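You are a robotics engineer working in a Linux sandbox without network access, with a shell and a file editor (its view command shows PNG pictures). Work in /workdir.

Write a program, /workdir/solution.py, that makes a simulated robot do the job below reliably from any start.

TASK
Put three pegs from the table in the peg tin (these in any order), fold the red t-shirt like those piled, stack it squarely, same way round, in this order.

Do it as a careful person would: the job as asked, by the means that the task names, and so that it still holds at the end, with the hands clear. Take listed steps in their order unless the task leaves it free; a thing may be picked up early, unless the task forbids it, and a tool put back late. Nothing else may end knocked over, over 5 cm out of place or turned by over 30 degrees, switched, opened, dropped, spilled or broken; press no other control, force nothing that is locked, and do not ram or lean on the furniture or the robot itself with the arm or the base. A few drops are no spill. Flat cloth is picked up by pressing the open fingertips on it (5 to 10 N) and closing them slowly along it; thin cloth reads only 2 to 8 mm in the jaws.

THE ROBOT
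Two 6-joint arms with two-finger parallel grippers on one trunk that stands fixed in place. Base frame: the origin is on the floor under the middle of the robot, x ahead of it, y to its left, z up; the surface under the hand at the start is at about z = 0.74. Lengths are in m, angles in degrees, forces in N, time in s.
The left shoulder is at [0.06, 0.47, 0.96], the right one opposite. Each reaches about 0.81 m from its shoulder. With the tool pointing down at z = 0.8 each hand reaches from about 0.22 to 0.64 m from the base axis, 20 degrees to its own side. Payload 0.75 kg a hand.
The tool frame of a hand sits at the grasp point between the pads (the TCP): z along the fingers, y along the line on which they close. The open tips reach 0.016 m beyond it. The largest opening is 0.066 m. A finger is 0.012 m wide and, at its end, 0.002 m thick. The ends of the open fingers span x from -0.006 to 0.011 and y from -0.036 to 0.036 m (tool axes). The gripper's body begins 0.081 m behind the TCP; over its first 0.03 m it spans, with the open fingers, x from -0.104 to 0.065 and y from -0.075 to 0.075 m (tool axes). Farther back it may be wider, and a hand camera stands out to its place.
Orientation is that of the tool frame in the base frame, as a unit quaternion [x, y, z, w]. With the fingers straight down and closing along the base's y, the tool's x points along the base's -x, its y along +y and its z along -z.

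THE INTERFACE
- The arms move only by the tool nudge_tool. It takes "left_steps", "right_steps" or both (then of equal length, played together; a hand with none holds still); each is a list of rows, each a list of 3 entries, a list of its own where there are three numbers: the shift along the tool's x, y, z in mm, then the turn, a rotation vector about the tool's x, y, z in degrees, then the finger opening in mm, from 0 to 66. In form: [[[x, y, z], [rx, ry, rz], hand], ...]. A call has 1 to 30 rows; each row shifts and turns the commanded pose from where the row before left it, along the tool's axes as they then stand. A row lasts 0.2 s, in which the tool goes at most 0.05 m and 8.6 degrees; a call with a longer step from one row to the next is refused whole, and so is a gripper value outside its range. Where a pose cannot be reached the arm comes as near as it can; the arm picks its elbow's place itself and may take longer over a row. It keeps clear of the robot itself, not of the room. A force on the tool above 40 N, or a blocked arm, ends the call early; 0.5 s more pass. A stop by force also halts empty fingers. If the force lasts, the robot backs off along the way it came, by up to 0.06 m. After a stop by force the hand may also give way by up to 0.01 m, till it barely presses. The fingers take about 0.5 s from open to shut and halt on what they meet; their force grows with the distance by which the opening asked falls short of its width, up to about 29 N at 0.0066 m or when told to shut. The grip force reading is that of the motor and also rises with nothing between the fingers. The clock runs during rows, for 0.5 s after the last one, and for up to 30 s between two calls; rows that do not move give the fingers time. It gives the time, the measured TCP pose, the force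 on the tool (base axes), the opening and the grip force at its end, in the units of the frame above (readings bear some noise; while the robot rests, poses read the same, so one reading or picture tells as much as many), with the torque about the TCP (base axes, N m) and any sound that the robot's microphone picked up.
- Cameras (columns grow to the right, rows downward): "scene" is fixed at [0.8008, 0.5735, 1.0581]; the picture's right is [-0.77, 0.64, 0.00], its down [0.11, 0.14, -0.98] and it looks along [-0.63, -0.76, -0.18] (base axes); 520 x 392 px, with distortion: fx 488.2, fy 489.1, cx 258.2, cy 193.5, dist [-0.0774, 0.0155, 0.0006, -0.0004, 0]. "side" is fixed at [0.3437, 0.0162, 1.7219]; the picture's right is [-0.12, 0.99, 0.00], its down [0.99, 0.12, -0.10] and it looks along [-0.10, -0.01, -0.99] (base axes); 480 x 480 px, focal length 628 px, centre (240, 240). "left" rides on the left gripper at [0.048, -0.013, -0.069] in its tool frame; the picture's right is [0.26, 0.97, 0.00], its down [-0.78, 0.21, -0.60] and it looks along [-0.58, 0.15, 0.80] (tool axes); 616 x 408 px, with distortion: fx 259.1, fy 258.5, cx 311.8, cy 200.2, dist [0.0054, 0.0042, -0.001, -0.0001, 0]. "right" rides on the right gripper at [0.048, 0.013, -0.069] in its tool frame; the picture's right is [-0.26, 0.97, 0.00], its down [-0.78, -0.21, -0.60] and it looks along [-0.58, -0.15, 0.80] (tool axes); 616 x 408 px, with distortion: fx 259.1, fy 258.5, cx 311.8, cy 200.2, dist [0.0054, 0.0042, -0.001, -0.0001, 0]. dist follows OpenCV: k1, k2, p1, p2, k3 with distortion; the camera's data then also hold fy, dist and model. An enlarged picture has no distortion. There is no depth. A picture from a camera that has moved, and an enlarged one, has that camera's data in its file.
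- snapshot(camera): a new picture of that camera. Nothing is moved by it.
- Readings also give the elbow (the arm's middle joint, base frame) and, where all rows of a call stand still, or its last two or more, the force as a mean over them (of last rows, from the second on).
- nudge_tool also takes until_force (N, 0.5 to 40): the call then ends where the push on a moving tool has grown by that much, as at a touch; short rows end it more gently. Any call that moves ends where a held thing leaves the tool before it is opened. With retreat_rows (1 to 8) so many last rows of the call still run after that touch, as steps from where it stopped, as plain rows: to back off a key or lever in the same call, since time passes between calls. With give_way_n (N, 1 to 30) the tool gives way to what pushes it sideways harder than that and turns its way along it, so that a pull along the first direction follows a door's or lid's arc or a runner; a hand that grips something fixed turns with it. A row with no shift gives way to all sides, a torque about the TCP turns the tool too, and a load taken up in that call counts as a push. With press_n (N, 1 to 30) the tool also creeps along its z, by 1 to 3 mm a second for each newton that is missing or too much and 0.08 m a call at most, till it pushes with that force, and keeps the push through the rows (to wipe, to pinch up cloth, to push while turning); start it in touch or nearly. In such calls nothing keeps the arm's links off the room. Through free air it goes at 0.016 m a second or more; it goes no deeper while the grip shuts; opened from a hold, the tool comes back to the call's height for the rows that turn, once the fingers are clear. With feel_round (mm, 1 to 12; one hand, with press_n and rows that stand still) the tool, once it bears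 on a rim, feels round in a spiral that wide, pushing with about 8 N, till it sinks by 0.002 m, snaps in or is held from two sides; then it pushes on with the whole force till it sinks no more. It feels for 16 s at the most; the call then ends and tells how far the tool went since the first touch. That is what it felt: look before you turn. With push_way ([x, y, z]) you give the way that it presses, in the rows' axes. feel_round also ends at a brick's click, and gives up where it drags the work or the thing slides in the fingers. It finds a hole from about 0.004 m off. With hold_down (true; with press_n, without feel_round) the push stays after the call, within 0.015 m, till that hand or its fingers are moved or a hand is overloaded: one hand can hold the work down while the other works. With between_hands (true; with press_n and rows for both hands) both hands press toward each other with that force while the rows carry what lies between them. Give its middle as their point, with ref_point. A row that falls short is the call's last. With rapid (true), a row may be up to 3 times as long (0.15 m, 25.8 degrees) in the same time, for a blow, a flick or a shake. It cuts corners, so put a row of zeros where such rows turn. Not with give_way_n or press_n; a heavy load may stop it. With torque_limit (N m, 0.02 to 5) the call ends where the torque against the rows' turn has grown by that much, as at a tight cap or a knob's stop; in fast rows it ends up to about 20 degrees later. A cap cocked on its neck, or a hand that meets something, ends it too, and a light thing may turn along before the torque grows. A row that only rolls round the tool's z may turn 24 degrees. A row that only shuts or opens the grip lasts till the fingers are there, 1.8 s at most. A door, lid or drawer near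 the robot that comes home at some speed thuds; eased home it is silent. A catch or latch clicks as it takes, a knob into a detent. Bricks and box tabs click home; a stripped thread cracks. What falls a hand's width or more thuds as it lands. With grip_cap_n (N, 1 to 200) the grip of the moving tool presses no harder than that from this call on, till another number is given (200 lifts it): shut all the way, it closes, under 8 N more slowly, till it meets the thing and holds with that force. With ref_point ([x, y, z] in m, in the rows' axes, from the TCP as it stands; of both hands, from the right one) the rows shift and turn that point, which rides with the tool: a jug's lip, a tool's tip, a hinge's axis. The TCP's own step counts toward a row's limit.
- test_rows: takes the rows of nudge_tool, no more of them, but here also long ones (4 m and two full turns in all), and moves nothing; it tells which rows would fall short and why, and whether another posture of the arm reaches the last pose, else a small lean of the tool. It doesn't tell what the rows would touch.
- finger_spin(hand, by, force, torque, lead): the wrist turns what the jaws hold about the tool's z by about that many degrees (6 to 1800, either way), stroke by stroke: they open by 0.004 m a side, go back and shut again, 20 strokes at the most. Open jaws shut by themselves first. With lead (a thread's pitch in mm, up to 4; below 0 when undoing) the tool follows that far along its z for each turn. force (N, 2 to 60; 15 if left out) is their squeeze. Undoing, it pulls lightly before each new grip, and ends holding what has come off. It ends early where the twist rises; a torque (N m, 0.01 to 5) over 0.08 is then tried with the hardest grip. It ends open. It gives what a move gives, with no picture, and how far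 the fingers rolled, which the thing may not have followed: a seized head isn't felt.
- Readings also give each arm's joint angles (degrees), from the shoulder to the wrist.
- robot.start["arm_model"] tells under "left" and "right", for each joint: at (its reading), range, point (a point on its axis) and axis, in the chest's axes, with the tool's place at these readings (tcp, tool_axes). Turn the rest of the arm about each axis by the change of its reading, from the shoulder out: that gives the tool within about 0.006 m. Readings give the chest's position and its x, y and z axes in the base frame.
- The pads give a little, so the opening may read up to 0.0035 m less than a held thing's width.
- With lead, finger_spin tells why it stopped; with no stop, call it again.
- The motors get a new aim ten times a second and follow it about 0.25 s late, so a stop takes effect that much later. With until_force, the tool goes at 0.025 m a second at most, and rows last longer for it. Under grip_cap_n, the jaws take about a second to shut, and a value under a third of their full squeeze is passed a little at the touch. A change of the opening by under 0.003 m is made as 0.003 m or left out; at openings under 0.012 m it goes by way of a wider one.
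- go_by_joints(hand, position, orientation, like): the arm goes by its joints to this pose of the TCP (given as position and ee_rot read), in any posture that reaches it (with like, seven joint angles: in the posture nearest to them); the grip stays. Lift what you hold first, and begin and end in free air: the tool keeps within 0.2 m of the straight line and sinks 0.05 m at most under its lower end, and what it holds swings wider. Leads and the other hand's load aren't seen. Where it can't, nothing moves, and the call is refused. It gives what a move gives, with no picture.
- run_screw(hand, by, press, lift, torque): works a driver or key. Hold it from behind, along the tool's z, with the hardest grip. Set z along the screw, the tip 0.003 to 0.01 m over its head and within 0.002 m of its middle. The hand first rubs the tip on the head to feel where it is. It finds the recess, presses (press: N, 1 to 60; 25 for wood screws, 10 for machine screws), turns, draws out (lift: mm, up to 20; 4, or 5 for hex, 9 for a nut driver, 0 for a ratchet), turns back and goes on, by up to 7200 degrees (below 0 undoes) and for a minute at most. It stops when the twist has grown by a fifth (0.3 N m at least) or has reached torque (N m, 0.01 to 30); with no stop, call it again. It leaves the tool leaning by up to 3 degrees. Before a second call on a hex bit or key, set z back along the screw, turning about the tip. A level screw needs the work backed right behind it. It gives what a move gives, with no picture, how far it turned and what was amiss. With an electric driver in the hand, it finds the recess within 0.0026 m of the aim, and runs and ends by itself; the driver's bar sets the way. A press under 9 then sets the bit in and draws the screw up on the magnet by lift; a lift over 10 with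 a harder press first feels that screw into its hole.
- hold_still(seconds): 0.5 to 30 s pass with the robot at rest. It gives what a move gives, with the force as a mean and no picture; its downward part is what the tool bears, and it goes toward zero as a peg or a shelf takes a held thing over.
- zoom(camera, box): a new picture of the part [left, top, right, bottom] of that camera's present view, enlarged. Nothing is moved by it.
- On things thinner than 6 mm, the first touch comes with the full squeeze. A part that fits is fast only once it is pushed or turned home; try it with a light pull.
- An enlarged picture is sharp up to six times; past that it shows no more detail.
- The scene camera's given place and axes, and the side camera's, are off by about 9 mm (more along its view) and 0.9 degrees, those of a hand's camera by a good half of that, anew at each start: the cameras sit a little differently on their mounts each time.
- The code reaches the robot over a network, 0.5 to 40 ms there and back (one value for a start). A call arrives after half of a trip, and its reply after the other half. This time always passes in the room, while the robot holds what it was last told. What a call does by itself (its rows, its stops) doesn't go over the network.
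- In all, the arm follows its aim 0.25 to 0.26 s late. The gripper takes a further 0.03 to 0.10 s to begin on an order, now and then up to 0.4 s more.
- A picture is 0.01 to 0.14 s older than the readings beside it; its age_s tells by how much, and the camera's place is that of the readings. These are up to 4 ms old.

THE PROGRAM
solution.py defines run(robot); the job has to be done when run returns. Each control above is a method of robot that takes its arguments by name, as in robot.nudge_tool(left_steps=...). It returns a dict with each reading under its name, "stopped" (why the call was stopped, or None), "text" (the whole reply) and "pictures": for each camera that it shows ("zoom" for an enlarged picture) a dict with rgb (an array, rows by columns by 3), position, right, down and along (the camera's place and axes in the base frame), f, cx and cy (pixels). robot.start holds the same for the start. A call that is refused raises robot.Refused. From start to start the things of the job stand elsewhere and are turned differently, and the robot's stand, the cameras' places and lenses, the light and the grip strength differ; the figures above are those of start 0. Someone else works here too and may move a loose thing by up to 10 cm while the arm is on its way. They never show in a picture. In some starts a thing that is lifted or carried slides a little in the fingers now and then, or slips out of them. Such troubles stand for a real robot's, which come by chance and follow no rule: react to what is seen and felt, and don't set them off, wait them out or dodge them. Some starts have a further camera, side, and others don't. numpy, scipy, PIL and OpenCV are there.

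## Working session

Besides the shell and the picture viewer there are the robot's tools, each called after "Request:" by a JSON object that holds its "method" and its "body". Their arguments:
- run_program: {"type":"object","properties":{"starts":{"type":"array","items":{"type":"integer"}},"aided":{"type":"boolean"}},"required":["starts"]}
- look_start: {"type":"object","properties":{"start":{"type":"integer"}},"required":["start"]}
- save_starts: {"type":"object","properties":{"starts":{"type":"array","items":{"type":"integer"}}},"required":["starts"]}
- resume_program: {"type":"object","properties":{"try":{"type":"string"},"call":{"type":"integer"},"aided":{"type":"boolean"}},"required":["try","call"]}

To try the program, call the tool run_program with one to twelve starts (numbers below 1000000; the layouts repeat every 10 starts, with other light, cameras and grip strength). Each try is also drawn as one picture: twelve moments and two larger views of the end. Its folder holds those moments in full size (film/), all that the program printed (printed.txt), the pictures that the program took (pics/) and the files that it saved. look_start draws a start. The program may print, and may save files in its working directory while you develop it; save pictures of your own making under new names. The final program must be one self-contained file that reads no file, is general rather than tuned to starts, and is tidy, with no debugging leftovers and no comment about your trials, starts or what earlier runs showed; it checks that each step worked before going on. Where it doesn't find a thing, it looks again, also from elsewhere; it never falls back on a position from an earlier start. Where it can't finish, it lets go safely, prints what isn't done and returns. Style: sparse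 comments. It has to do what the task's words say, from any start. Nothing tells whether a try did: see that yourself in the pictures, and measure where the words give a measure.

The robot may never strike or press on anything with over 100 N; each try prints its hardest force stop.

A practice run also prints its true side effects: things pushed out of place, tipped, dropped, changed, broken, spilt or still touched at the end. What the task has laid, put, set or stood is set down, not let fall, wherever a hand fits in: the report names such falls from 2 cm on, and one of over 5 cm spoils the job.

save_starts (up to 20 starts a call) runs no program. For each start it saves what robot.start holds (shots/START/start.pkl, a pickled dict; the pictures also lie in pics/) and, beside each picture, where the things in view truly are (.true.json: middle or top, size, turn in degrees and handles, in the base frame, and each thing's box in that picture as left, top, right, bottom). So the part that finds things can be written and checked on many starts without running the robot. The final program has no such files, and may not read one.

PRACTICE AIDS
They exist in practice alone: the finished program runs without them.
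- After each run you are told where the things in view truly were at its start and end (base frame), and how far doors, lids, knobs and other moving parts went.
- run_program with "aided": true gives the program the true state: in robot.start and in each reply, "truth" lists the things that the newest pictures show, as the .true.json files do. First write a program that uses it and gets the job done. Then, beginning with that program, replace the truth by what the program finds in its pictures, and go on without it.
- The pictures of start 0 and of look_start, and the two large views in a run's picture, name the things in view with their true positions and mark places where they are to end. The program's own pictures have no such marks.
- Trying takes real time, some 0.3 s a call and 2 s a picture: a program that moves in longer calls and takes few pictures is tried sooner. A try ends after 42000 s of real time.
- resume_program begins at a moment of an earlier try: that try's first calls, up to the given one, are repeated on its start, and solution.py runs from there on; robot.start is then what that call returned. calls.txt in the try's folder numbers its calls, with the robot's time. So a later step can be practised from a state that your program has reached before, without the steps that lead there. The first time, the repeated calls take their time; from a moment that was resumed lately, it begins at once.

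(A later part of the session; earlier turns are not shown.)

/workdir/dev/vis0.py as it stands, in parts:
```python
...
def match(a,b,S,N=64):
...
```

View /workdir/tmp/a.png

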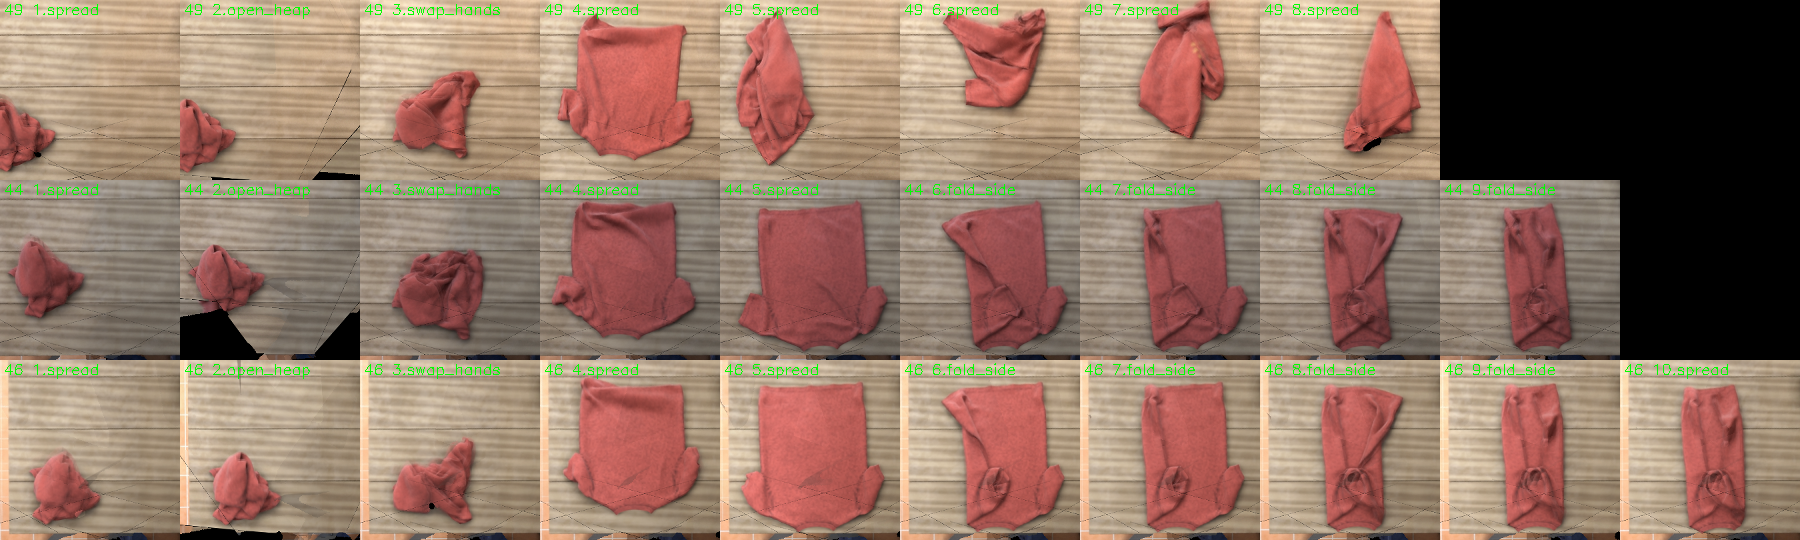

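```bash
cd /workdir && grep -B12 -A16 "^#147 hang" runs/022_start49/log.txt | cut -c1-300; echo; grep -E "^#|^TAKE|^SEE" runs/022_start44/log.txt | cut -c1-170 | awk '/SEE 5/{p=1} p' | grep -E "TAKE|SEE" 
```

```text
SEE 4.spread  place [0.155, 0.525, 110.547] pile [0.391, -0.382, 15.693]
LOCATE [0.273, 0.058, 174.364] misfit 0.089 sleeves 0.035 up False
#144 take<spread_by_shoulders<spread<work rows 12 t 179.0 real 3133  
     l [0.348, 0.19, 0.775] [-116.0, -0.0, -0.0] e [1.0, -5.0, 6.0] F [0.4, -1.0, 2.0] w 32.5 
     r [0.297, -0.085, 0.775] [104.0, 0.0, -0.0] e [3.0, 3.0, 9.0] F [1.9, 2.1, 2.2] w 31.9
#145 pinch<take<spread_by_shoulders<spread rows 4 t 180.4 real 3209  
     l [0.347, 0.196, 0.729] [-116.0, -0.0, -0.0] e [2.0, -8.0, 9.0] F [-3.4, 2.9, 12.5] w 32.1 
     r [0.295, -0.087, 0.725] [104.0, 0.0, -0.0] e [6.0, 4.0, 18.0] F [-4.1, -5.8, 18.0] w 31.6
#146 pinch<take<spread_by_shoulders<spread rows 6 t 182.1 real 3395  
     l [0.359, 0.19, 0.733] [-116.0, -0.0, -0.0] e [-1.0, -8.0, 6.0] F [-4.2, 2.1, 7.8] w 1.5 
     r [0.307, -0.084, 0.729] [104.0, 0.0, -0.0] e [1.0, 7.0, 14.0] F [-3.7, -5.1, 13.5] w 1.6
TAKE spread_by_shoulders<spread<work<<module> ({left:([0.346, 0.191] [0.902, -0.433]), right:([0.295, -0.085] [0.969, 0.248])} 0.018 0.032 40) -> {left:[0.36, 0.185, 0.74, -115.636, 0.0, 0.0], right:[0.31, -0.082, 0.74, 104.364, 0.0, 0.0]}
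#147 hang<lay<spread_by_shoulders<spread rows 22 t 185.1 real 3825 FAILED stopped in row 10 (right hand): the held thing left the tool; the commanded pose is now the measured one 
     l [0.684, 0.143, 1.12] [-70.0, 51.0, -27.0] e [-238.0, -2.0, -173.0] F [2.4, -2.5, 1.4] w 1.3 
     r [0.684, -0.131, 1.12] [70.0, 51.0, 28.0] e [-240.0, 1.0, -169.0] F [0.2, 0.5, 0.7] w 0.0
#148 hang<trail<after_slip<lay rows 13 t 188.3 real 4112  
     l [0.235, 0.136, 1.24] [-25.0, 6.0, -11.0] e [-3.0, 3.0, 2.0] F [-0.5, 1.4, -1.2] w 1.2 
     r [0.235, -0.124, 1.24] [25.0, 6.0, 12.0] e [-3.0, -3.0, 2.0] F [-2.8, -5.2, -7.5] w 0.0
#149 lower<trail<after_slip<lay rows 17 t 192.2 real 4395  
     l [0.68, 0.136, 0.765] [-25.0, 28.0, -15.0] e [-5.0, -3.0, -1.0] F [-10.6, 6.9, 2.0] w 1.2 
     r [0.68, -0.124, 0.765] [25.0, 30.0, 17.0] e [-4.0, 2.0, 0.0] F [-12.1, -6.2, 1.6] w 0.0
#150 put_down<lower<trail<after_slip rows 1 t 193.1 real 4462  
     l [0.685, 0.139, 0.754] [-25.0, 30.0, -16.0] e [-1.0, -6.0, 5.0] F [0.0, -1.0, 1.5] w 1.2 
     r [0.684, -0.126, 0.753] [25.0, 33.0, 19.0] e [-5.0, 5.0, -9.0] F [9.9, 6.0, -0.6] w 0.0
#151 let_go<put_down<lower<trail rows 6 t 194.9 real 4583  
     l [0.707, 0.147, 0.839] [-25.0, 34.0, -18.0] e [-5.0, -2.0, -22.0] F [0.2, 0.0, -3.1] w 20.1 
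     r [0.706, -0.134, 0.838] [25.0, 35.0, 19.0] e [-6.0, 2.0, -20.0] F [-0.4, 0.3, -3.3] w 19.2
#152 see<spread<work<<module> rows 12 t 197.8 real 4599  
     l [0.27, 0.146, 1.07] [-0.0, -8.0, 0.0] e [1.0, 2.0, -8.0] F [0.1, -1.0, -2.0] w 66.0 

SEE 5.spread  place [0.272, 0.048, 178.59] pile [0.481, -0.376, -11.743]
TAKE fold_side<fold<work<<module> ({left:([0.314, 0.234] [0.086, -0.996])} 0.017 0.032 10) -> {left:[0.315, 0.22, 0.74, 4.918, 0.0, 0.0]}
SEE 6.fold_side  place [0.235, -0.012, -175.082] pile [0.481, -0.376, -11.743]
TAKE fold_side<fold<work<<module> ({left:([0.59, 0.156] [0.086, -0.996])} 0.017 0.032 10) -> {left:[0.592, 0.143, 0.742, 4.918, 14.945, 1.286]}
SEE 7.fold_side  place [0.235, -0.012, -175.082] pile [0.481, -0.376, -11.743]
TAKE fold_side<fold<work<<module> ({right:([0.382, -0.21] [-0.086, 0.996])} 0.017 0.032 10) -> {right:[0.381, -0.196, 0.74, 4.918, 0.0, 0.0]}
SEE 8.fold_side  place [0.235, -0.012, -175.082] pile [0.481, -0.376, -11.743]
TAKE fold_side<fold<work<<module> ({right:([0.614, -0.131] [-0.086, 0.996])} 0.017 0.032 10) -> {right:[0.612, -0.117, 0.743, 4.918, 23.912, 2.058]}
SEE 9.fold_side  place [0.235, -0.012, -175.082] pile [0.481, -0.376, -11.743]
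TAKE take_end<once<take_shoulders<fold_over ({left:([0.253, 0.068] [0.89, -0.455]), right:([0.241, -0.087] [0.799, 0.601])} 0.029 0.041 20 {left:-117.082, right:-53.082} 
```

```bash
cd /workdir && cat > tmp/g2.py <<'E'
import re,glob,collections
R=collections.defaultdict(list)
for d in sorted(glob.glob('/workdir/runs/0[12]*_start*')):
    if int(d.split('/')[-1][:3])<13: continue
    try: T=open(d+'/log.txt').read().split('\n')
    except: continue
    for i,l in enumerate(T):
        m=re.match(r'#\d+ (hang<lay<spread_by_shoulders|hang<lay<lay_away<\w+|swap_hands<open_heap|draw_onto_pile)',l)
        if not m or not T[i-1].startswith('TAKE') and not T[i-1].startswith('FAULT'): continue
        if T[i-1].startswith('FAULT'): continue
        w={}
        j=i-2
        while j>0 and not T[j].startswith(('SEE','LOCATE','PUSH')):
            x=re.match(r'     ([lr]) .* w ([\d.]+)',T[j])
            if x and x[1] not in w: w[x[1]]=float(x[2])
            j-=1
        w1={x[1]:float(x[2]) for x in (re.match(r'     ([lr]) .* w ([\d.]+)',t) for t in T[i+1:i+3]) if x}
        for h in w1: R[m[1]].append((w.get(h,-1),w1[h],d[-11:]+h))
for k,v in R.items():
    v.sort(); print(k,len(v)); print('  ',' '.join(f'{a}>{b}'+('('+n+')' if b<1 else '') for a,b,n in v))
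E
python tmp/g2.py; cat > tmp/p2.py <<'E'
import re,glob,numpy as np
for run in ('017','019','021','022'):
  rows=[]
  for d in sorted(glob.glob(f'/workdir/runs/{run}_start*')):
    T=open(d+'/log.txt').read().split('\n'); prev=None; k=0
    for i,l in enumerate(T):
        if l.startswith('PUSH'): prev=None; k=0
        if re.match(r'#\d+ (push<)?slide_pile',l) and 'FAILED' not in l:
            k+=1
            if k==1: continue
            m=re.match(r'     ([lr]) (\[.*?\]) (\[.*?\]) e (\[.*?\]) F (\[.*?\])',T[i+1]); p,o,e,F=[np.array(eval(x)) for x in m.groups()[1:]]
            if p[2]>.8: continue
            w=p[:2]-.2*np.sin(np.radians(o[1:])); r=np.hypot(*(w-[.06,.47 if m[1]=='l' else -.47]))
            if prev is not None: rows.append((k,(r-prev[0])/max(np.hypot(*(p[:2]-prev[1])),1e-3),r,e[2],(p[2]-.74)*1e3+e[2],F[2],m[1]=='l'))
            else: rows.append((k,np.nan,r,e[2],(p[2]-.74)*1e3+e[2],F[2],m[1]=='l'))
            prev=r,p[:2]
  a=np.array(rows); print(run)
  f=lambda b:f'n{len(b):3d} e {np.percentile(b[:,3],[10,50,90]).round()} z {np.percentile(b[:,4],[0,10,50,90,100]).round()} Fz {np.percentile(b[:,5],[10,50,90]).round()}' if len(b) else ''
  print('  down',f(a[a[:,0]==2]))
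  for first in (1,0):
    for lo,hi in ((-2,-.4),(-.4,-.1),(-.1,.1),(.1,.4),(.4,2)):
      b=a[(a[:,1]>lo)&(a[:,1]<=hi)&((a[:,0]==3)==first)]; 
      if len(b): print('  ','first' if first else 'later',lo,hi,f(b))
E
python tmp/p2.py
```

```text
swap_hands<open_heap 68
   1.5>1.5 1.5>1.5 1.5>1.5 1.7>1.7 1.8>1.6 1.8>1.6 1.9>1.9 2.0>2.0 2.2>1.4 2.2>2.0 2.3>2.3 2.3>2.3 2.4>2.0 2.6>2.6 2.7>2.4 2.7>2.7 3.0>2.1 3.1>0.8(021_start60l) 3.1>2.0 3.1>2.0 3.1>2.1 3.2>2.7 3.3>3.3 3.4>3.2 3.5>3.4 3.7>3.4 3.7>3.6 3.8>3.4 3.9>2.1 3.9>3.6 4.0>3.7 4.1>2.4 4.1>3.5 4.2>2.2 4.2>3.4 4.3>4.1 4.4>3.7 4.4>4.2 4.4>4.2 4.4>4.4 4.6>1.6 4.6>2.9 4.6>4.5 4.7>4.3 4.8>2.4 4.9>3.2 4.9>4.3 4.9>4.6 5.0>2.9 5.0>4.3 5.0>4.5 5.0>4.8 5.1>2.7 5.1>3.1 5.1>4.4 5.3>2.3 5.3>5.0 5.4>4.8 5.6>2.0 5.7>4.9 6.2>4.3 7.0>2.6 7.0>2.9 7.0>2.9 7.1>3.4 7.4>5.8 7.4>6.8 8.1>6.4
hang<lay<lay_away<open_heap 66
   2.3>2.3 2.3>2.3 2.5>2.2 2.6>2.6 2.6>2.6 2.6>2.6 2.6>2.6 2.7>2.3 2.7>2.4 2.7>2.5 2.7>2.7 2.8>2.8 2.8>2.8 2.9>2.6 2.9>2.6 3.1>2.7 3.1>3.0 3.1>3.1 3.1>3.1 3.1>3.1 3.1>3.1 3.2>2.8 3.2>2.8 3.2>2.9 3.2>3.0 3.2>3.0 3.2>3.2 3.3>3.2 3.4>3.0 3.4>3.1 3.4>3.1 3.4>3.1 3.4>3.1 3.4>3.1 3.4>3.1 3.4>3.2 3.4>3.4 3.4>3.4 3.4>3.4 3.4>3.4 3.4>3.4 3.5>2.6 3.5>3.1 3.5>3.5 3.5>3.5 3.6>3.2 3.6>3.5 3.7>3.1 3.8>3.5 3.8>3.6 3.8>3.8 3.8>3.8 3.9>3.5 3.9>3.6 4.0>3.7 4.0>3.8 4.0>4.0 4.1>4.0 4.3>2.3 4.3>3.6 4.6>4.3 4.8>4.6 4.9>4.9 5.8>3.1 5.8>5.5 7.6>4.2
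hang<lay<spread_by_shoulders 86
   1.5>1.2 1.5>1.2 1.5>1.3 1.5>1.5 1.6>0.0(022_start49r) 1.8>1.8 1.9>1.5 1.9>1.5 1.9>1.6 1.9>1.9 1.9>1.9 1.9>1.9 1.9>1.9 2.0>1.6 2.0>1.6 2.0>1.8 2.0>1.9 2.0>1.9 2.0>2.0 2.0>2.0 2.0>2.0 2.0>2.0 2.0>2.0 2.1>1.8 2.1>1.8 2.1>2.1 2.1>2.1 2.1>2.1 2.2>1.9 2.2>2.0 2.2>2.0 2.2>2.0 2.2>2.2 2.2>2.2 2.2>2.2 2.2>2.2 2.2>2.2 2.2>2.2 2.2>2.2 2.2>2.2 2.2>2.2 2.2>2.2 2.2>2.2 2.3>1.9 2.3>2.0 2.3>2.0 2.3>2.0 2.3>2.0 2.3>2.1 2.3>2.1 2.3>2.2 2.3>2.2 2.3>2.2 2.3>2.2 2.3>2.3 2.3>2.3 2.3>2.3 2.3>2.3 2.3>2.3 2.3>2.3 2.3>2.3 2.3>2.3 2.3>2.3 2.3>2.3 2.3>2.3 2.3>2.3 2.3>2.3 2.4>2.0 2.4>2.0 2.4>2.2 2.4>2.3 2.4>2.4 2.4>2.4 2.4>2.4 2.4>2.4 2.4>2.4 2.4>2.4 2.4>2.4 2.4>2.4 2.5>2.2 2.6>2.3 2.6>2.3 3.0>2.5 3.0>2.7 5.1>2.4 5.3>2.1
draw_onto_pile 34
   4.4>4.3 4.6>2.0 4.8>3.4 5.5>4.6 6.1>4.8 6.1>5.2 6.2>2.7 6.2>4.3 6.5>4.4 6.5>4.9 6.5>5.2 6.5>6.3 6.6>6.2 6.8>6.5 7.0>4.9 7.1>6.5 7.2>6.7 7.4>6.2 7.4>6.7 7.5>6.8 7.5>7.0 7.5>7.0 7.7>4.6 7.8>6.6 7.8>6.7 7.8>6.7 7.8>7.4 7.9>6.2 7.9>7.2 8.1>7.0 8.1>7.2 8.1>7.4 8.3>6.5 8.3>7.7
hang<lay<lay_away<turn_over 6
   2.4>2.4 2.7>2.7 2.7>2.7 3.0>3.0 3.0>3.0 4.4>4.4
hang<lay<lay_away<spread_by_hem 16
   1.9>1.5 1.9>1.9 2.0>1.9 2.0>2.0 2.1>2.1 2.2>2.2 2.2>2.2 2.3>2.2 2.3>2.3 2.3>2.3 2.3>2.3 2.3>2.3 2.4>2.4 2.4>2.4 3.0>3.0 3.2>3.2
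017
  down n 45 e [-6.  6.  9.] z [ 5.  7.  8. 10. 12.] Fz [2. 2. 3.]
   first -2 -0.4 n 21 e [-10.  -2.   2.] z [0. 1. 3. 5. 5.] Fz [-4. -1.  2.]
   first -0.4 -0.1 n  3 e [-8. -2. -1.] z [2. 2. 2. 4. 5.] Fz [-3. -3. -2.]
   first -0.1 0.1 n  5 e [1. 5. 8.] z [6. 6. 7. 8. 8.] Fz [-0.  1.  2.]
   first 0.1 0.4 n  3 e [3. 3. 4.] z [6. 6. 8. 9. 9.] Fz [2. 2. 2.]
   first 0.4 2 n 13 e [-7.  2.  6.] z [2. 3. 5. 7. 9.] Fz [1. 2. 3.]
   later -2 -0.4 n 25 e [-11.  -4.   1.] z [ 3.  6.  9. 13. 15.] Fz [-4. -4. -3.]
   later -0.4 -0.1 n 14 e [-5. -2.  2.] z [ 3.  5.  9. 14. 14.] Fz [-4. -4. -1.]
   later -0.1 0.1 n  7 e [-6.  1.  5.] z [ 5.  6.  8. 15. 15.] Fz [-3. -2.  3.]
   later 0.1 0.4 n 10 e [-1.  4.  7.] z [ 8.  8. 11. 16. 18.] Fz [1. 2. 4.]
   later 0.4 2 n 34 e [-9.  2.  4.] z [ 4.  6.  8. 10. 13.] Fz [1. 2. 3.]
019
  down n 26 e [3. 4. 8.] z [ 7.  8.  8. 10. 11.] Fz [1. 2. 3.]
   first -2 -0.4 n 15 e [-3. -2.  2.] z [3. 3. 3. 5. 5.] Fz [-3. -1.  2.]
   first -0.4 -0.1 n  3 e [-5. -3. -1.] z [2. 2. 3. 4. 4.] Fz [-1. -1. -1.]
   first 0.1 0.4 n  1 e [5. 5. 5.] z [7. 7. 7. 7. 7.] Fz [3. 3. 3.]
   first 0.4 2 n  7 e [2. 3. 5.] z [3. 4. 5. 7. 8.] Fz [2. 2. 3.]
   later -2 -0.4 n 15 e [-5. -3. -1.] z [ 4.  4.  9. 10. 11.] Fz [-4. -3. -2.]
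   later -0.4 -0.1 n 12 e [-4. -3. -0.] z [ 6.  7.  9. 11. 11.] Fz [-4. -4. -3.]
   later -0.1 0.1 n  4 e [-7. -2.  5.] z [ 6.  6. 10. 14. 15.] Fz [-3. -1.  4.]
   later 0.1 0.4 n  4 e [-3.  2.  4.] z [ 4.  6. 15. 19. 19.] Fz [-1.  4.  6.]
   later 0.4 2 n 17 e [1. 3. 5.] z [ 6.  8.  8. 13. 19.] Fz [1. 2. 4.]
021
  down n 79 e [1. 4. 7.] z [2. 4. 5. 6. 7.] Fz [1. 2. 5.]
   first -2 -0.4 n 24 e [-2.  0.  3.] z [1. 2. 4. 5. 6.] Fz [-0.  4.  6.]
   first -0.4 -0.1 n 10 e [-0.  3.  4.] z [2. 2. 3. 4. 5.] Fz [0. 4. 7.]
   first -0.1 0.1 n  4 e [-1.  2.  3.] z [4. 4. 4. 4. 4.] Fz [0. 2. 9.]
   first 0.1 0.4 n  3 e [3. 3. 5.] z [3. 3. 4. 4. 4.] Fz [2. 3. 7.]
   first 0.4 2 n 13 e [1. 3. 6.] z [-0.  1.  3.  5.  5.] Fz [ 1.  2. 10.]
   later -2 -0.4 n 50 e [-5. -2.  2.] z [2. 3. 4. 6. 7.] Fz [-3. -1.  4.]
   later -0.4 -0.1 n 17 e [-4. -3. -1.] z [2. 2. 4. 6. 7.] Fz [-4. -3. -2.]
   later -0.1 0.1 n 17 e [-4.  0.  2.] z [2. 2. 4. 6. 7.] Fz [-4. -1.  1.]
   later 0.1 0.4 n 18 e [-0.  2.  4.] z [ 3.  5.  6.  9. 10.] Fz [1. 2. 3.]
   later 0.4 2 n 57 e [-2.  0.  3.] z [2. 3. 5. 6. 8.] Fz [1. 2. 3.]
022
  down n  9 e [1. 5. 6.] z [ 9.  9.  9. 10. 12.] Fz [2. 2. 2.]
   first -2 -0.4 n  4 e [-4. -4. -2.] z [3. 3. 4. 7. 8.] Fz [-3. -3. -3.]
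   first -0.4 -0.1 n  4 e [-5. -3. -3.] z [4. 4. 4. 5. 5.] Fz [-4. -3. -3.]
   first 0.1 0.4 n  1 e [3. 3. 3.] z [9. 9. 9. 9. 9.] Fz [3. 3. 3.]
   later -2 -0.4 n  1 e [-1. -1. -1.] z [10. 10. 10. 10. 10.] Fz [-4. -4. -4.]
   later -0.4 -0.1 n  9 e [-5. -1.  8.] z [ 9.  9. 10. 15. 16.] Fz [-4. -3. 12.]
   later -0.1 0.1 n  7 e [-6. -5.  4.] z [ 8.  8.  9. 13. 17.] Fz [-3. -2.  4.]
   later 0.1 0.4 n  6 e [-3.  2.  4.] z [11. 11. 13. 17. 18.] Fz [-0.  2.  4.]
   later 0.4 2 n  4 e [2. 3. 6.] z [ 9.  9. 11. 14. 14.] Fz [2. 3. 9.]
```

```bash
cd /workdir && wc -l src/*.py && cat src/c_pegs.py
```

```text
  328 src/a_core.py
  364 src/b_vision.py
  429 src/c_pegs.py
  623 src/d_shirt.py
   46 src/e_run.py
 1790 total
# ---------------------------------------------------------------- the table's things

TOUR = [{"left": (0.26, 0.15, 1.07, 0, -8), "right": (0.26, -0.15, 1.07, 0, -8)},
        {"left": (0.33, 0.28, 1.00, -65, 0), "right": (0.30, -0.42, 1.04, 0, -15)},
        {"left": (0.47, 0.16, 1.00, -90, 5), "right": (0.46, -0.36, 1.03, 60, 0)},
        {"left": (0.42, 0.12, 0.95, -30, 0), "right": (0.40, -0.20, 1.00, -45, 0)},
        {"left": (0.30, 0.24, 1.08, -30, -12), "right": (0.42, -0.26, 1.03, 15, -18)}]
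OVERVIEW = {"left": (0.27, 0.11, 1.07, 0, -8), "right": (0.27, -0.23, 1.07, 0, -8)}


class Room:
    """The robot and what it knows of the table."""

    def __init__(self, robot):
        self.body = Body(robot)
        self.table = self.pile = self.pile_home = self.tin = self.tin_view = self.tin_home = None
        self.pegs = []
        self.skew, self.push_height = np.zeros(3), 0.0095

    def survey(self):
        body = self.body
        body.move(leg(grip=dict.fromkeys(HANDS, OPEN), rows=2))
        views = body.look()
        for shift in (0, 0.06, -0.03):
            for stop in TOUR:
                body.move(leg({h: pose((x + shift, y), z - abs(shift), yaw, lean)
                               for h, (x, y, z, yaw, lean) in stop.items()}, dict.fromkeys(HANDS, OPEN)))
                views += body.look()
            if calibrate(list(body.arm.values()), views):
                self.table = find_table(views)
                self.pile = find_pile(views, self.table)
                self.tin = find_tin(views, self.table)
                if self.pile is not None and self.tin is not None:
                    self.pegs = find_pegs(views, self.tin, self.free())
                    return
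            views = views[-4:]
        raise GiveUp("the tin and the pile weren't found")

    def free(self):
        return self.table & ~grow(self.pile.mask, 9)

    def lookout(self, hand, xy, turn=0.0):
        """A pose from which the hand's camera sees that spot between the open fingers."""
        arm = self.body.arm[hand]
        yaw = arm.heading(xy) + turn
        for back in np.arange(0.1, 0.6, 0.03):
            lean = np.clip(np.degrees(np.arctan2(back, 0.33)) - 32, -15, 20)
            p = pose(xy[:2] - back * way(yaw), TABLE + 0.28, yaw, lean)
            p[0] = max(p[0], 0.25)
            if arm.reaches(p):
                break
        return p

    def stand_by(self, xy):
        """A pose for the left hand from which it watches the right one work."""
        place = np.array([0.3 + 0.4 * max(xy[0] - 0.3, 0), max(xy[1] + 0.3, 0.17)])
        return pose(place, TABLE + 0.3, bearing(xy[:2] - place), 0)

    def look_from(self, poses):
        self.body.travel(poses, {h: OPEN for h in poses if self.body.grip[h] > 0})
        return self.body.look()

    def look_at(self, xy, turn):
        return self.look_from({"right": self.lookout("right", xy, turn), "left": self.stand_by(xy)})

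    def update_tin(self, views):
        tin = find_tin(views, self.table & (norm(SPOTS - self.tin[:2]) < 0.16))
        if tin is not None:
            self.tin = np.r_[tin[:2], wrap(tin[2], self.tin[2], 180)]
        return tin is not None

    def seek_tin(self):
        views = []
        for turn in (0, -40, 40):
            before = self.tin
            views += self.look_at(self.tin, turn)
            self.tin_view = views[-2]
            if self.update_tin(views) and (norm(self.tin[:2] - before[:2]) < 0.02 or turn):
                return views
        self.survey()
        return views

    # ------------------------------------------------------------ pegs

    def stow_pegs(self, count=3):
        self.seek_tin()
        spare = max(len(self.pegs) - count, 0)
        slots, missed, checked = [], [], False
        for _ in range(6 * count):
            if not self.pegs or len(slots) >= count and len(self.pegs) <= spare:
                if checked:
                    break
                self.seek_pegs(thorough=len(slots) < count)
                checked = True
                continue
            peg = min(self.pegs, key=lambda p: (sum(norm(p[:2] - m[:2]) < 0.03 for m in missed),
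                                                -self.finger_room(p), norm(p[:2] - self.tin[:2])))
            self.pegs = [p for p in self.pegs if p is not peg]
            held, checked = self.pick_peg(peg, norm(self.peg_slot(slots)[0][4:])), False
            if held is None or not self.place_peg(held, slots):
                missed.append(peg)
                self.seek_pegs()
                self.pegs = [p for p in self.pegs if sum(norm(p[:2] - m[:2]) < 0.03 for m in missed) < 4]
        return len(slots) >= count and len(self.pegs) <= spare or checked and not self.pegs and bool(missed)

    def seek_pegs(self, thorough=False):
        views = self.seek_tin()
        for stop in TOUR if thorough else [OVERVIEW]:
            views += self.look_from({h: pose((x, y), z, yaw, lean) for h, (x, y, z, yaw, lean) in stop.items()})
        self.pegs = find_pegs(views, self.tin, self.free())

    def finger_room(self, peg):
        fingers = to_table(peg, [[0, 0.02], [0, -0.02]])
        gaps = [-box_depth(to_thing(p, fingers), *PEG[:2]).max() for p in self.pegs if p is not peg]
        return min(gaps + [-box_depth(to_thing(self.tin, fingers), *TIN[:2]).max() - 0.01, 0.015])

    def peg_slot(self, taken):
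        """The best pose to let a peg go in, and its place in the tin, beside those taken."""
        arm, inner = self.body.arm["right"], TIN[:2] - 0.01
        body = lattice(PEG[0], PEG[1], 0.018)
        best = -np.inf, None, None
        for angle in range(0, 360, 15):
            yaw = wrap(self.tin[2] + angle)
            least = arm.leaning(self.tin[:2] - 0.02 * way(yaw), TIN_FLOOR + 0.01, yaw)
            if least is None or abs(wrap(yaw - arm.heading(self.tin))) > 100:
                continue
            for xy in lattice(0.048, 0.048, 0.008):
                slot = np.r_[xy, angle]
                points = to_table(slot, body)
                score = min(box_depth(points, *inner).min(), 0.012)
                for other in taken:
                    score -= 0.3 * max(box_depth(to_thing(other, points), *PEG[:2]).max() + 0.004, 0)
                    score -= 0.3 * max(0.022 - norm(other[:2] - xy), 0)
                if len(taken) < 2:
                    score += 0.15 * min(abs(to_thing(slot, [0, 0])[1]), 0.021)
                if score < best[0]:
                    continue
                p = arm.leaning(to_table(self.tin, xy), TIN_FLOOR + 0.01, yaw, norm(least[4:]))
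                if p is not None:
                    lean = norm(p[4:])
                    back = 0.028 * np.tan(np.radians(lean)) + 0.01
                    fingers = to_table(slot, [[-back, 0.024], [-back, -0.024], [0.01, 0.024], [0.01, -0.024]])
                    score += min(box_depth(fingers, *inner).min() - 0.004, 0) - 0.0002 * lean
                    if score > best[0]:
                        best = score, p, slot
        if best[1] is None:
            raise GiveUp("the tin is out of reach")
        return best[1:]

    def peg_grip(self, peg, lean):
        """A clear pose to take the peg in, leaning as nearly as may be as it will over the tin."""
        arm = self.body.arm["right"]
        yaw = wrap(peg[2], arm.heading(peg), 180)
        for margin, out, most in ((0.008, 0, 25), (0.02, 0, 15), (0.035, 0.004, 5),
                                  (0.035, 0.01, 0), (0.035, 0.016, 0)):
            leans = np.linspace(min(lean, most), 0, 8)
            wishes = [pose(peg[:2] - [margin, 0], TABLE + 0.006, yaw, ahead) for ahead in leans]
            wish = next((p for p in wishes if arm.wrist_bend(p) > 12), wishes[-1])
            p = shifted(arm.stance(wish), (margin + out, 0))
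            p[2] = TABLE + 0.005 - 0.0002 * abs(p[4:] @ way(p[3] + 90))
            lower = shifted(p + dip(p, 0.036), (-0.007, 0), -0.008)
            if arm.reaches(p) and self.body.can(leg({"right": backed(lower, 0.1)}), leg({"right": lower})):
                return p
        return None

    def aim_at_peg(self, peg, grip):
        """Looks from close above till the peg lies still; gives the pose to take it in, or None."""
        body = self.body
        body.travel({"right": backed(grip, 0.075), "left": self.stand_by(self.tin)}, {"right": OPEN})
        for look in range(4):
            seen = find_pegs(body.look(["right"]), self.tin, self.free(), peg)
            if not seen or abs(wrap(seen[0][2] - grip[3], 0, 180)) > 25:
                break
            moved, peg = (seen[0] - peg)[:2], seen[0]
            grip = shifted(np.r_[grip[:3], wrap(peg[2], grip[3], 180), grip[4:]], moved)
            if look and norm(moved) < 0.005:
                return grip
            body.move(leg({"right": backed(grip, 0.06)}, rows=2))
        return None

    def pick_peg(self, peg, lean):
        """Takes the peg up, to be put in the tin with that lean; gives the lean that it is held with, or None."""
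        body = self.body
        if body.aim("right")[2] < TABLE + 0.09:
            body.move(leg({"right": raised(body.aim("right"), TABLE + 0.1)}))
        grip = self.peg_grip(peg, lean)
        if grip is not None:
            grip = self.aim_at_peg(peg, grip)
        if grip is None:
            return None
        held, grip = grip[4:] @ way(grip[3]), grip + body.lag("right")
        opened, shut = grip + dip(grip, 0.036), grip + dip(grip, 0.022)
        arrived = body.move(leg({"right": backed(opened, 0.024)}, {"right": 36}, rows=2),
                            leg({"right": opened}, speed=0.05))
        if arrived and body.at("right")[2] < TABLE + 0.017:
            body.move(leg({"right": shut}, {"right": 22}, rows=2), leg(grip={"right": 0}, rows=2), leg(rows=2),
                      leg({"right": shut + 0.04 * UP}, speed=0.1))
            if 0.009 < body.width("right") < 0.026 and (held > lean - 30 or peg[0] > 0.29):
                return held
            if body.width("right") > 0.001:
                clear = np.r_[self.clear_spot(peg), shut[2:]]
                body.move(leg({"right": clear + 0.03 * UP}, speed=0.12),
                          leg({"right": clear + 0.002 * UP}, speed=0.08))
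        body.move(leg(grip={"right": 30}), leg({"right": backed(body.aim("right"), 0.04)}, speed=0.1))
        return None

    def clear_spot(self, peg):
        """Where a peg that is held awkwardly is set down to be taken anew: near by, off the robot's base."""
        taken = ~self.free() | (SPOTS[..., 0] < BASE_EDGE + 0.005) | (SPOTS[..., 1] > max(peg[1], -0.1) + 0.06)
        for place, size in [(self.tin, TIN)] + [(other, PEG) for other in self.pegs]:
            taken |= box_depth(to_thing(place, SPOTS), *size[:2]) > 0
        return cheapest(norm(SPOTS - peg[:2]) + 5 * np.maximum(0.06 - distance_to(taken), 0))

    def place_peg(self, lean, slots):
        body = self.body
        for _ in range(3):
            goal, slot = self.peg_slot(slots)
            droop = PEG[0] / 2 * np.sin(np.radians(abs(norm(goal[4:]) - lean)))
            over = raised(goal, TABLE + TIN[2] + 0.035 + droop)
            way_there = np.linspace(body.aim("right"), over, 20)
            blocked = ((box_depth(to_thing(self.tin, way_there[:, :2]), *TIN[:2]) > -0.075)
                       | (sample(distance_to(self.pile.mask), way_there[:, :2]) < 0.075))
            rise = way_there[max(blocked.argmax() - 1, 0)]
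            low = max(body.aim("right")[2], TABLE + 0.04 + droop * blocked.argmax() / 20)
            body.move(leg({"right": raised(rise, low), "left": self.stand_by(self.tin)}),
                      leg({"right": raised(rise, over[2] + 0.01)}))
            if body.width("right") < 0.009 or tin_stays(self.tin_view, *body.look(["left"]), self.tin):
                break
            self.seek_tin()
        else:
            goal, slot = self.peg_slot(slots)
            over = raised(goal, over[2])
        body.move(leg({"right": over + 0.01 * UP}), leg({"right": over - 0.012 * UP}))
        if body.width("right") < 0.009:
            body.move(leg(grip={"right": 36}))
            return False
        goal = goal + (0.4 * droop - 0.002) * UP + body.lag("right")
        body.move(leg({"right": goal}, speed=0.06))
        body.move(leg(grip={"right": 1000 * body.width("right") + 9}), leg(rows=1),
                  leg({"right": raised(goal, TABLE + 0.11)}, speed=0.12))
        slots.append(slot)
        return True

    # ------------------------------------------------------------ the tin

    def tin_room(self, taken):
        """For each spot, the gap that the tin would leave there to what is taken."""
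        half = int(norm(TIN[:2]) / 2 / CELL) + 1
        offsets = CELL * np.moveaxis(np.mgrid[-half:half + 1, -half:half + 1], 0, -1)
        shape = box_depth(to_thing([0, 0, self.tin[2]], offsets), *TIN[:2], 0.012) > 0
        return distance_to(cv2.dilate(np.uint8(taken), np.uint8(shape)) > 0)

    def park_tin(self, area):
        """Slides the tin out of that area."""
        for _ in range(3):
            self.seek_tin()
            room = self.tin_room(area)
            if sample(room, self.tin[None, :2])[0] > 0:
                return
            if self.tin_home is None:
                self.tin_home = self.tin
            cost = (norm(SPOTS - self.tin[:2]) + 3 * np.maximum(self.body.arm["right"].radius(SPOTS) - 0.66, 0)
                    + 30 * np.maximum(0.012 - room, 0)
                    + 10 * np.maximum(0.045 - self.tin_room(self.pile.mask), 0)
                    + 50 * np.maximum(0.02 - self.tin_room(~self.table), 0))
            self.slide_tin(np.r_[cheapest(cost), self.tin[2]], self.pile.mask)

    def return_tin(self):
        for _ in range(4):
            if self.tin_home is None:
                break
            views = self.seek_tin()
            taken = self.pile.mask | outline(views, "red", self.table, TABLE + 0.02)
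            if norm(self.tin[:2] - self.tin_home[:2]) < 0.02 and abs(self.tin_home[2] - self.tin[2]) < 12:
                self.tin_home = None
            elif sample(self.tin_room(taken), self.tin_home[None, :2])[0] > 0:
                self.slide_tin(self.tin_home, taken)
            else:
                break
        return self.tin_home is None

    def slide_tin(self, goal, taken):
        body, arm = self.body, self.body.arm["right"]
        room = self.tin_room(taken)

        def route_cost(via):
            points = np.r_[np.linspace(self.tin[:2], via, 15), np.linspace(via, goal[:2], 15)]
            return (norm(via - self.tin[:2]) + norm(goal[:2] - via) + 0.1 * arm.radius(via)
                    + 20 * np.maximum(0.025 - sample(room, points), 0).mean())

        middle = (self.tin + goal) / 2
        route = [self.tin, np.r_[min(middle[:2] + lattice(0.24, 0.24, 0.02), key=route_cost), middle[2]], goal]
        grips = []
        for wall in (0, 90, 180, 270):
            out = TIN[wall % 180 // 90] / 2 - 0.002
            for along in (0, 0.015, -0.015, 0.03, -0.03):
                xy = to_table([0, 0, wall], [out, along])
                yaw = wrap(self.tin[2] + wall + 90, arm.heading(self.tin), 180) - self.tin[2]
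                for lean in range(0, 42, 4):
                    poses = [pose(to_table(p, xy), TABLE + TIN[2] - 0.016, p[2] + yaw, lean) for p in route]
                    if all(arm.reaches(p) for p in poses):
                        grips.append((lean + 150 * abs(along), poses))
                        break
        if not grips:
            raise GiveUp("the tin can't be reached to move it")
        first, via, last = min(grips, key=lambda g: g[0])[1]
        body.travel({"right": first + 0.04 * UP}, {"right": OPEN})
        before = self.tin
        if not tin_stays(self.tin_view, *body.look(["left"]), self.tin):
            return
        first = first + body.lag("right") + 0.004 * UP
        if body.move(leg({"right": first + 0.03 * UP}, {"right": 30}, rows=2), leg({"right": first}, speed=0.06)):
            body.move(leg(grip={"right": 0}, rows=3), leg(rows=2))
            if 0.001 < body.width("right") < 0.012:
                legs = [leg({"right": p + 0.003 * UP}, speed=0.12) for p in (via, last)]
                if body.move(*legs, leg({"right": last})):
                    self.tin = goal
                else:
                    self.tin = np.r_[body.at("right")[:2] + before[:2] - first[:2], before[2]]
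        body.move(leg(grip={"right": 24}), leg({"right": raised(body.aim("right"), TABLE + 0.1)}, speed=0.12))

    # ------------------------------------------------------------ the pile

    def seek_pile(self):
        pile, views = self.pile, []
        for turn in (-35, 35, 0, -60):
            views += self.look_at(pile.place, turn)
            if len(views) > 2 and pile.follow(views):
                return views
        raise GiveUp("the pile wasn't found again")

    def pile_lane(self, goal):
        """The area that the pile and the pushing hand take up on their way there."""
        corners = lattice(self.pile.length + 0.04, self.pile.width + 0.08, 0.05)
        points = np.concatenate([to_table(place, corners) for place in (self.pile.place, goal)])
        return filled(cv2.convexHull(np.float32(points))[:, 0])

    def pushes(self, places, step, reach):
        """Pushes from the places, as rows of side, length and turn; where each ends; and its cost."""
        strokes = np.mgrid[0:360:90, step:0.58:step, -24:25:4].reshape(3, -1).T
        side, length, turn = strokes[(abs(strokes[:, 2]) <= 220 * strokes[:, 1])
                                     & ((strokes[:, 0] % 180 > 0) | (strokes[:, 1] < 0.22))].T
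        xy, angle = places[..., None, :2], places[..., None, 2]
        ends = np.concatenate([xy + length[:, None] * way(angle + side + turn / 2), (angle + turn)[..., None]], -1)
        depth = np.where(side % 180, self.pile.width, self.pile.length)[:, None] / 2
        first, last = way(angle + side), way(angle + side + turn)
        stretch = np.min([np.maximum(arm.radius(xy - (depth + back) * first),
                                     arm.radius(ends[..., :2] - (depth + back) * last))
                          for arm in self.body.arm.values() for back in (0.03, 0.09)], 0)
        awkward = ((stretch > reach) | ((xy - (depth + 0.03) * first)[..., 0] < BASE_EDGE)
                   | (ends[..., 0] < BASE_EDGE + 0.06))
        cost = 0.2 + length + 1.2 * length ** 2 + 0.0003 * abs(turn) / length + 10 * awkward
        return np.c_[side, length, turn], ends, cost

    def push_poses(self, start, stroke, room):
        """A hand and its poses for that push, the first just short of the pile; None if neither can."""
        pile, (side, length, turn) = self.pile, stroke
        depth = (pile.width if side % 180 else pile.length) / 2
        tips = np.array([-depth - 0.009, -0.009 * np.radians(turn) / length])
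        places = [np.r_[start[:2] + t * length * way(start[2] + side + t * turn / 2), start[2] + side + t * turn]
                  for t in np.linspace(0, 1, 7)]
        taken = np.r_[to_thing([0, 0, side], lattice(pile.length, pile.width, 0.03)),
                      lattice(0.03, 0.08, 0.015) + tips - [0.025, 0]]
        gaps = [sample(room, to_table(place, taken)).min() for place in places]
        if gaps[0] <= 0 or min(gaps) < min(0.008, gaps[0] - 0.002):
            return None
        route = [np.r_[to_table(place, tips - [0.02 * (k == 0), 0]), place[2]] for k, place in enumerate(places)]
        for lean in (22, 16, 28, 34, 10, 5, 0):
            for hand in HANDS[::-1]:
                arm = self.body.arm[hand]
                for roll in (0, 180):
                    roll = wrap(route[0][2] + roll, arm.heading(route[0])) - route[0][2]
                    poses = [pose(p, TABLE + self.push_height, p[2] + roll, lean, p[2]) for p in route]
                    if all(arm.reaches(p) and arm.wrist_bend(p) > 8 and p[4] <= base_lean(p) for p in poses):
                        return hand, poses
        return None

    def plan_push(self, start, goal, tolerance, room):
        """The first of one or two pushes that bring the pile nearer the goal: its end, hand and poses."""
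        def miss(places, length=0.0):
            return 0.25 * np.maximum(norm((places - goal) / tolerance) - 0.6, 0) + 2 * np.maximum(length - 0.2, 0)

        strokes, ends, cost = self.pushes(start, 0.01, 0.61)
        strokes, ends, cost = strokes[cost < 5], ends[cost < 5], cost[cost < 5]
        seconds, later, more = self.pushes(ends, 0.015, 0.58)
        cost += np.minimum(miss(ends, strokes[:, 1]), (more + miss(later, seconds[:, 1])).min(1))
        for k in np.argsort(cost)[:400]:
            push = cost[k] < miss(start) and self.push_poses(start, strokes[k], room)
            if push:
                return ends[k], *push
        return None

    def push(self, hand, poses):
        """Plays a push in parts, making up for the arm's sag; gives how far short of its end it stopped."""
        body, other = self.body, HANDS[hand == "left"]
        body.travel({hand: poses[0] + 0.02 * UP, other: pose((0.3, 0.3 * SIDE[other]), 1.05, 0)},
                    {hand: OPEN}, TABLE + 0.12)
        body.move(leg({hand: poses[0] + body.lag(hand)}, speed=0.08))
        for part in ([poses[1] + 0.0025 * UP], poses[2:4], poses[4:6], poses[6:]):
            if not body.move(*[leg({hand: p + body.lag(hand)}, speed=0.1) for p in part]):
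                if body.now["stopped"]:
                    self.push_height = min(self.push_height + 0.0025, 0.0145)
                break
        short = norm((body.at(hand) - poses[-1])[:2])
        here, back = body.aim(hand), np.r_[-0.02 * unit((poses[-1] - poses[-2])[:2]), 0.01, 0, 0, 0]
        body.move(leg({hand: here + back}, speed=0.1), leg({hand: here + 2 * back + 0.09 * UP}))
        return short

    def slide_pile(self, goal, tolerance, taken=False):
        """Pushes the pile to the goal with open fingertips; gives how many tolerances off it is left."""
        pile = self.pile
        room = distance_to(taken | (box_depth(to_thing(self.tin, SPOTS), *TIN[:2]) > 0))
        for _ in range(7):
            push = self.plan_push(pile.place - self.skew, goal - self.skew, tolerance, room)
            if push is None:
                break
            if self.pile_home is None:
                self.pile_home = pile.place
            end, hand, poses = push
            step = end + self.skew - pile.place
            done = 1 - min(self.push(hand, poses) / norm(step[:2]), 1)
            pile.place = pile.place + done * step
            self.seek_pile()
            if done > 0.7:
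                self.skew[2] = np.clip(pile.place[2] - end[2], -6, 6)
        return norm((pile.place - goal) / tolerance)

    def return_pile(self):
        return self.pile_home is None or self.slide_pile(self.pile_home, (0.015, 0.015, 9)) < 2.5
```

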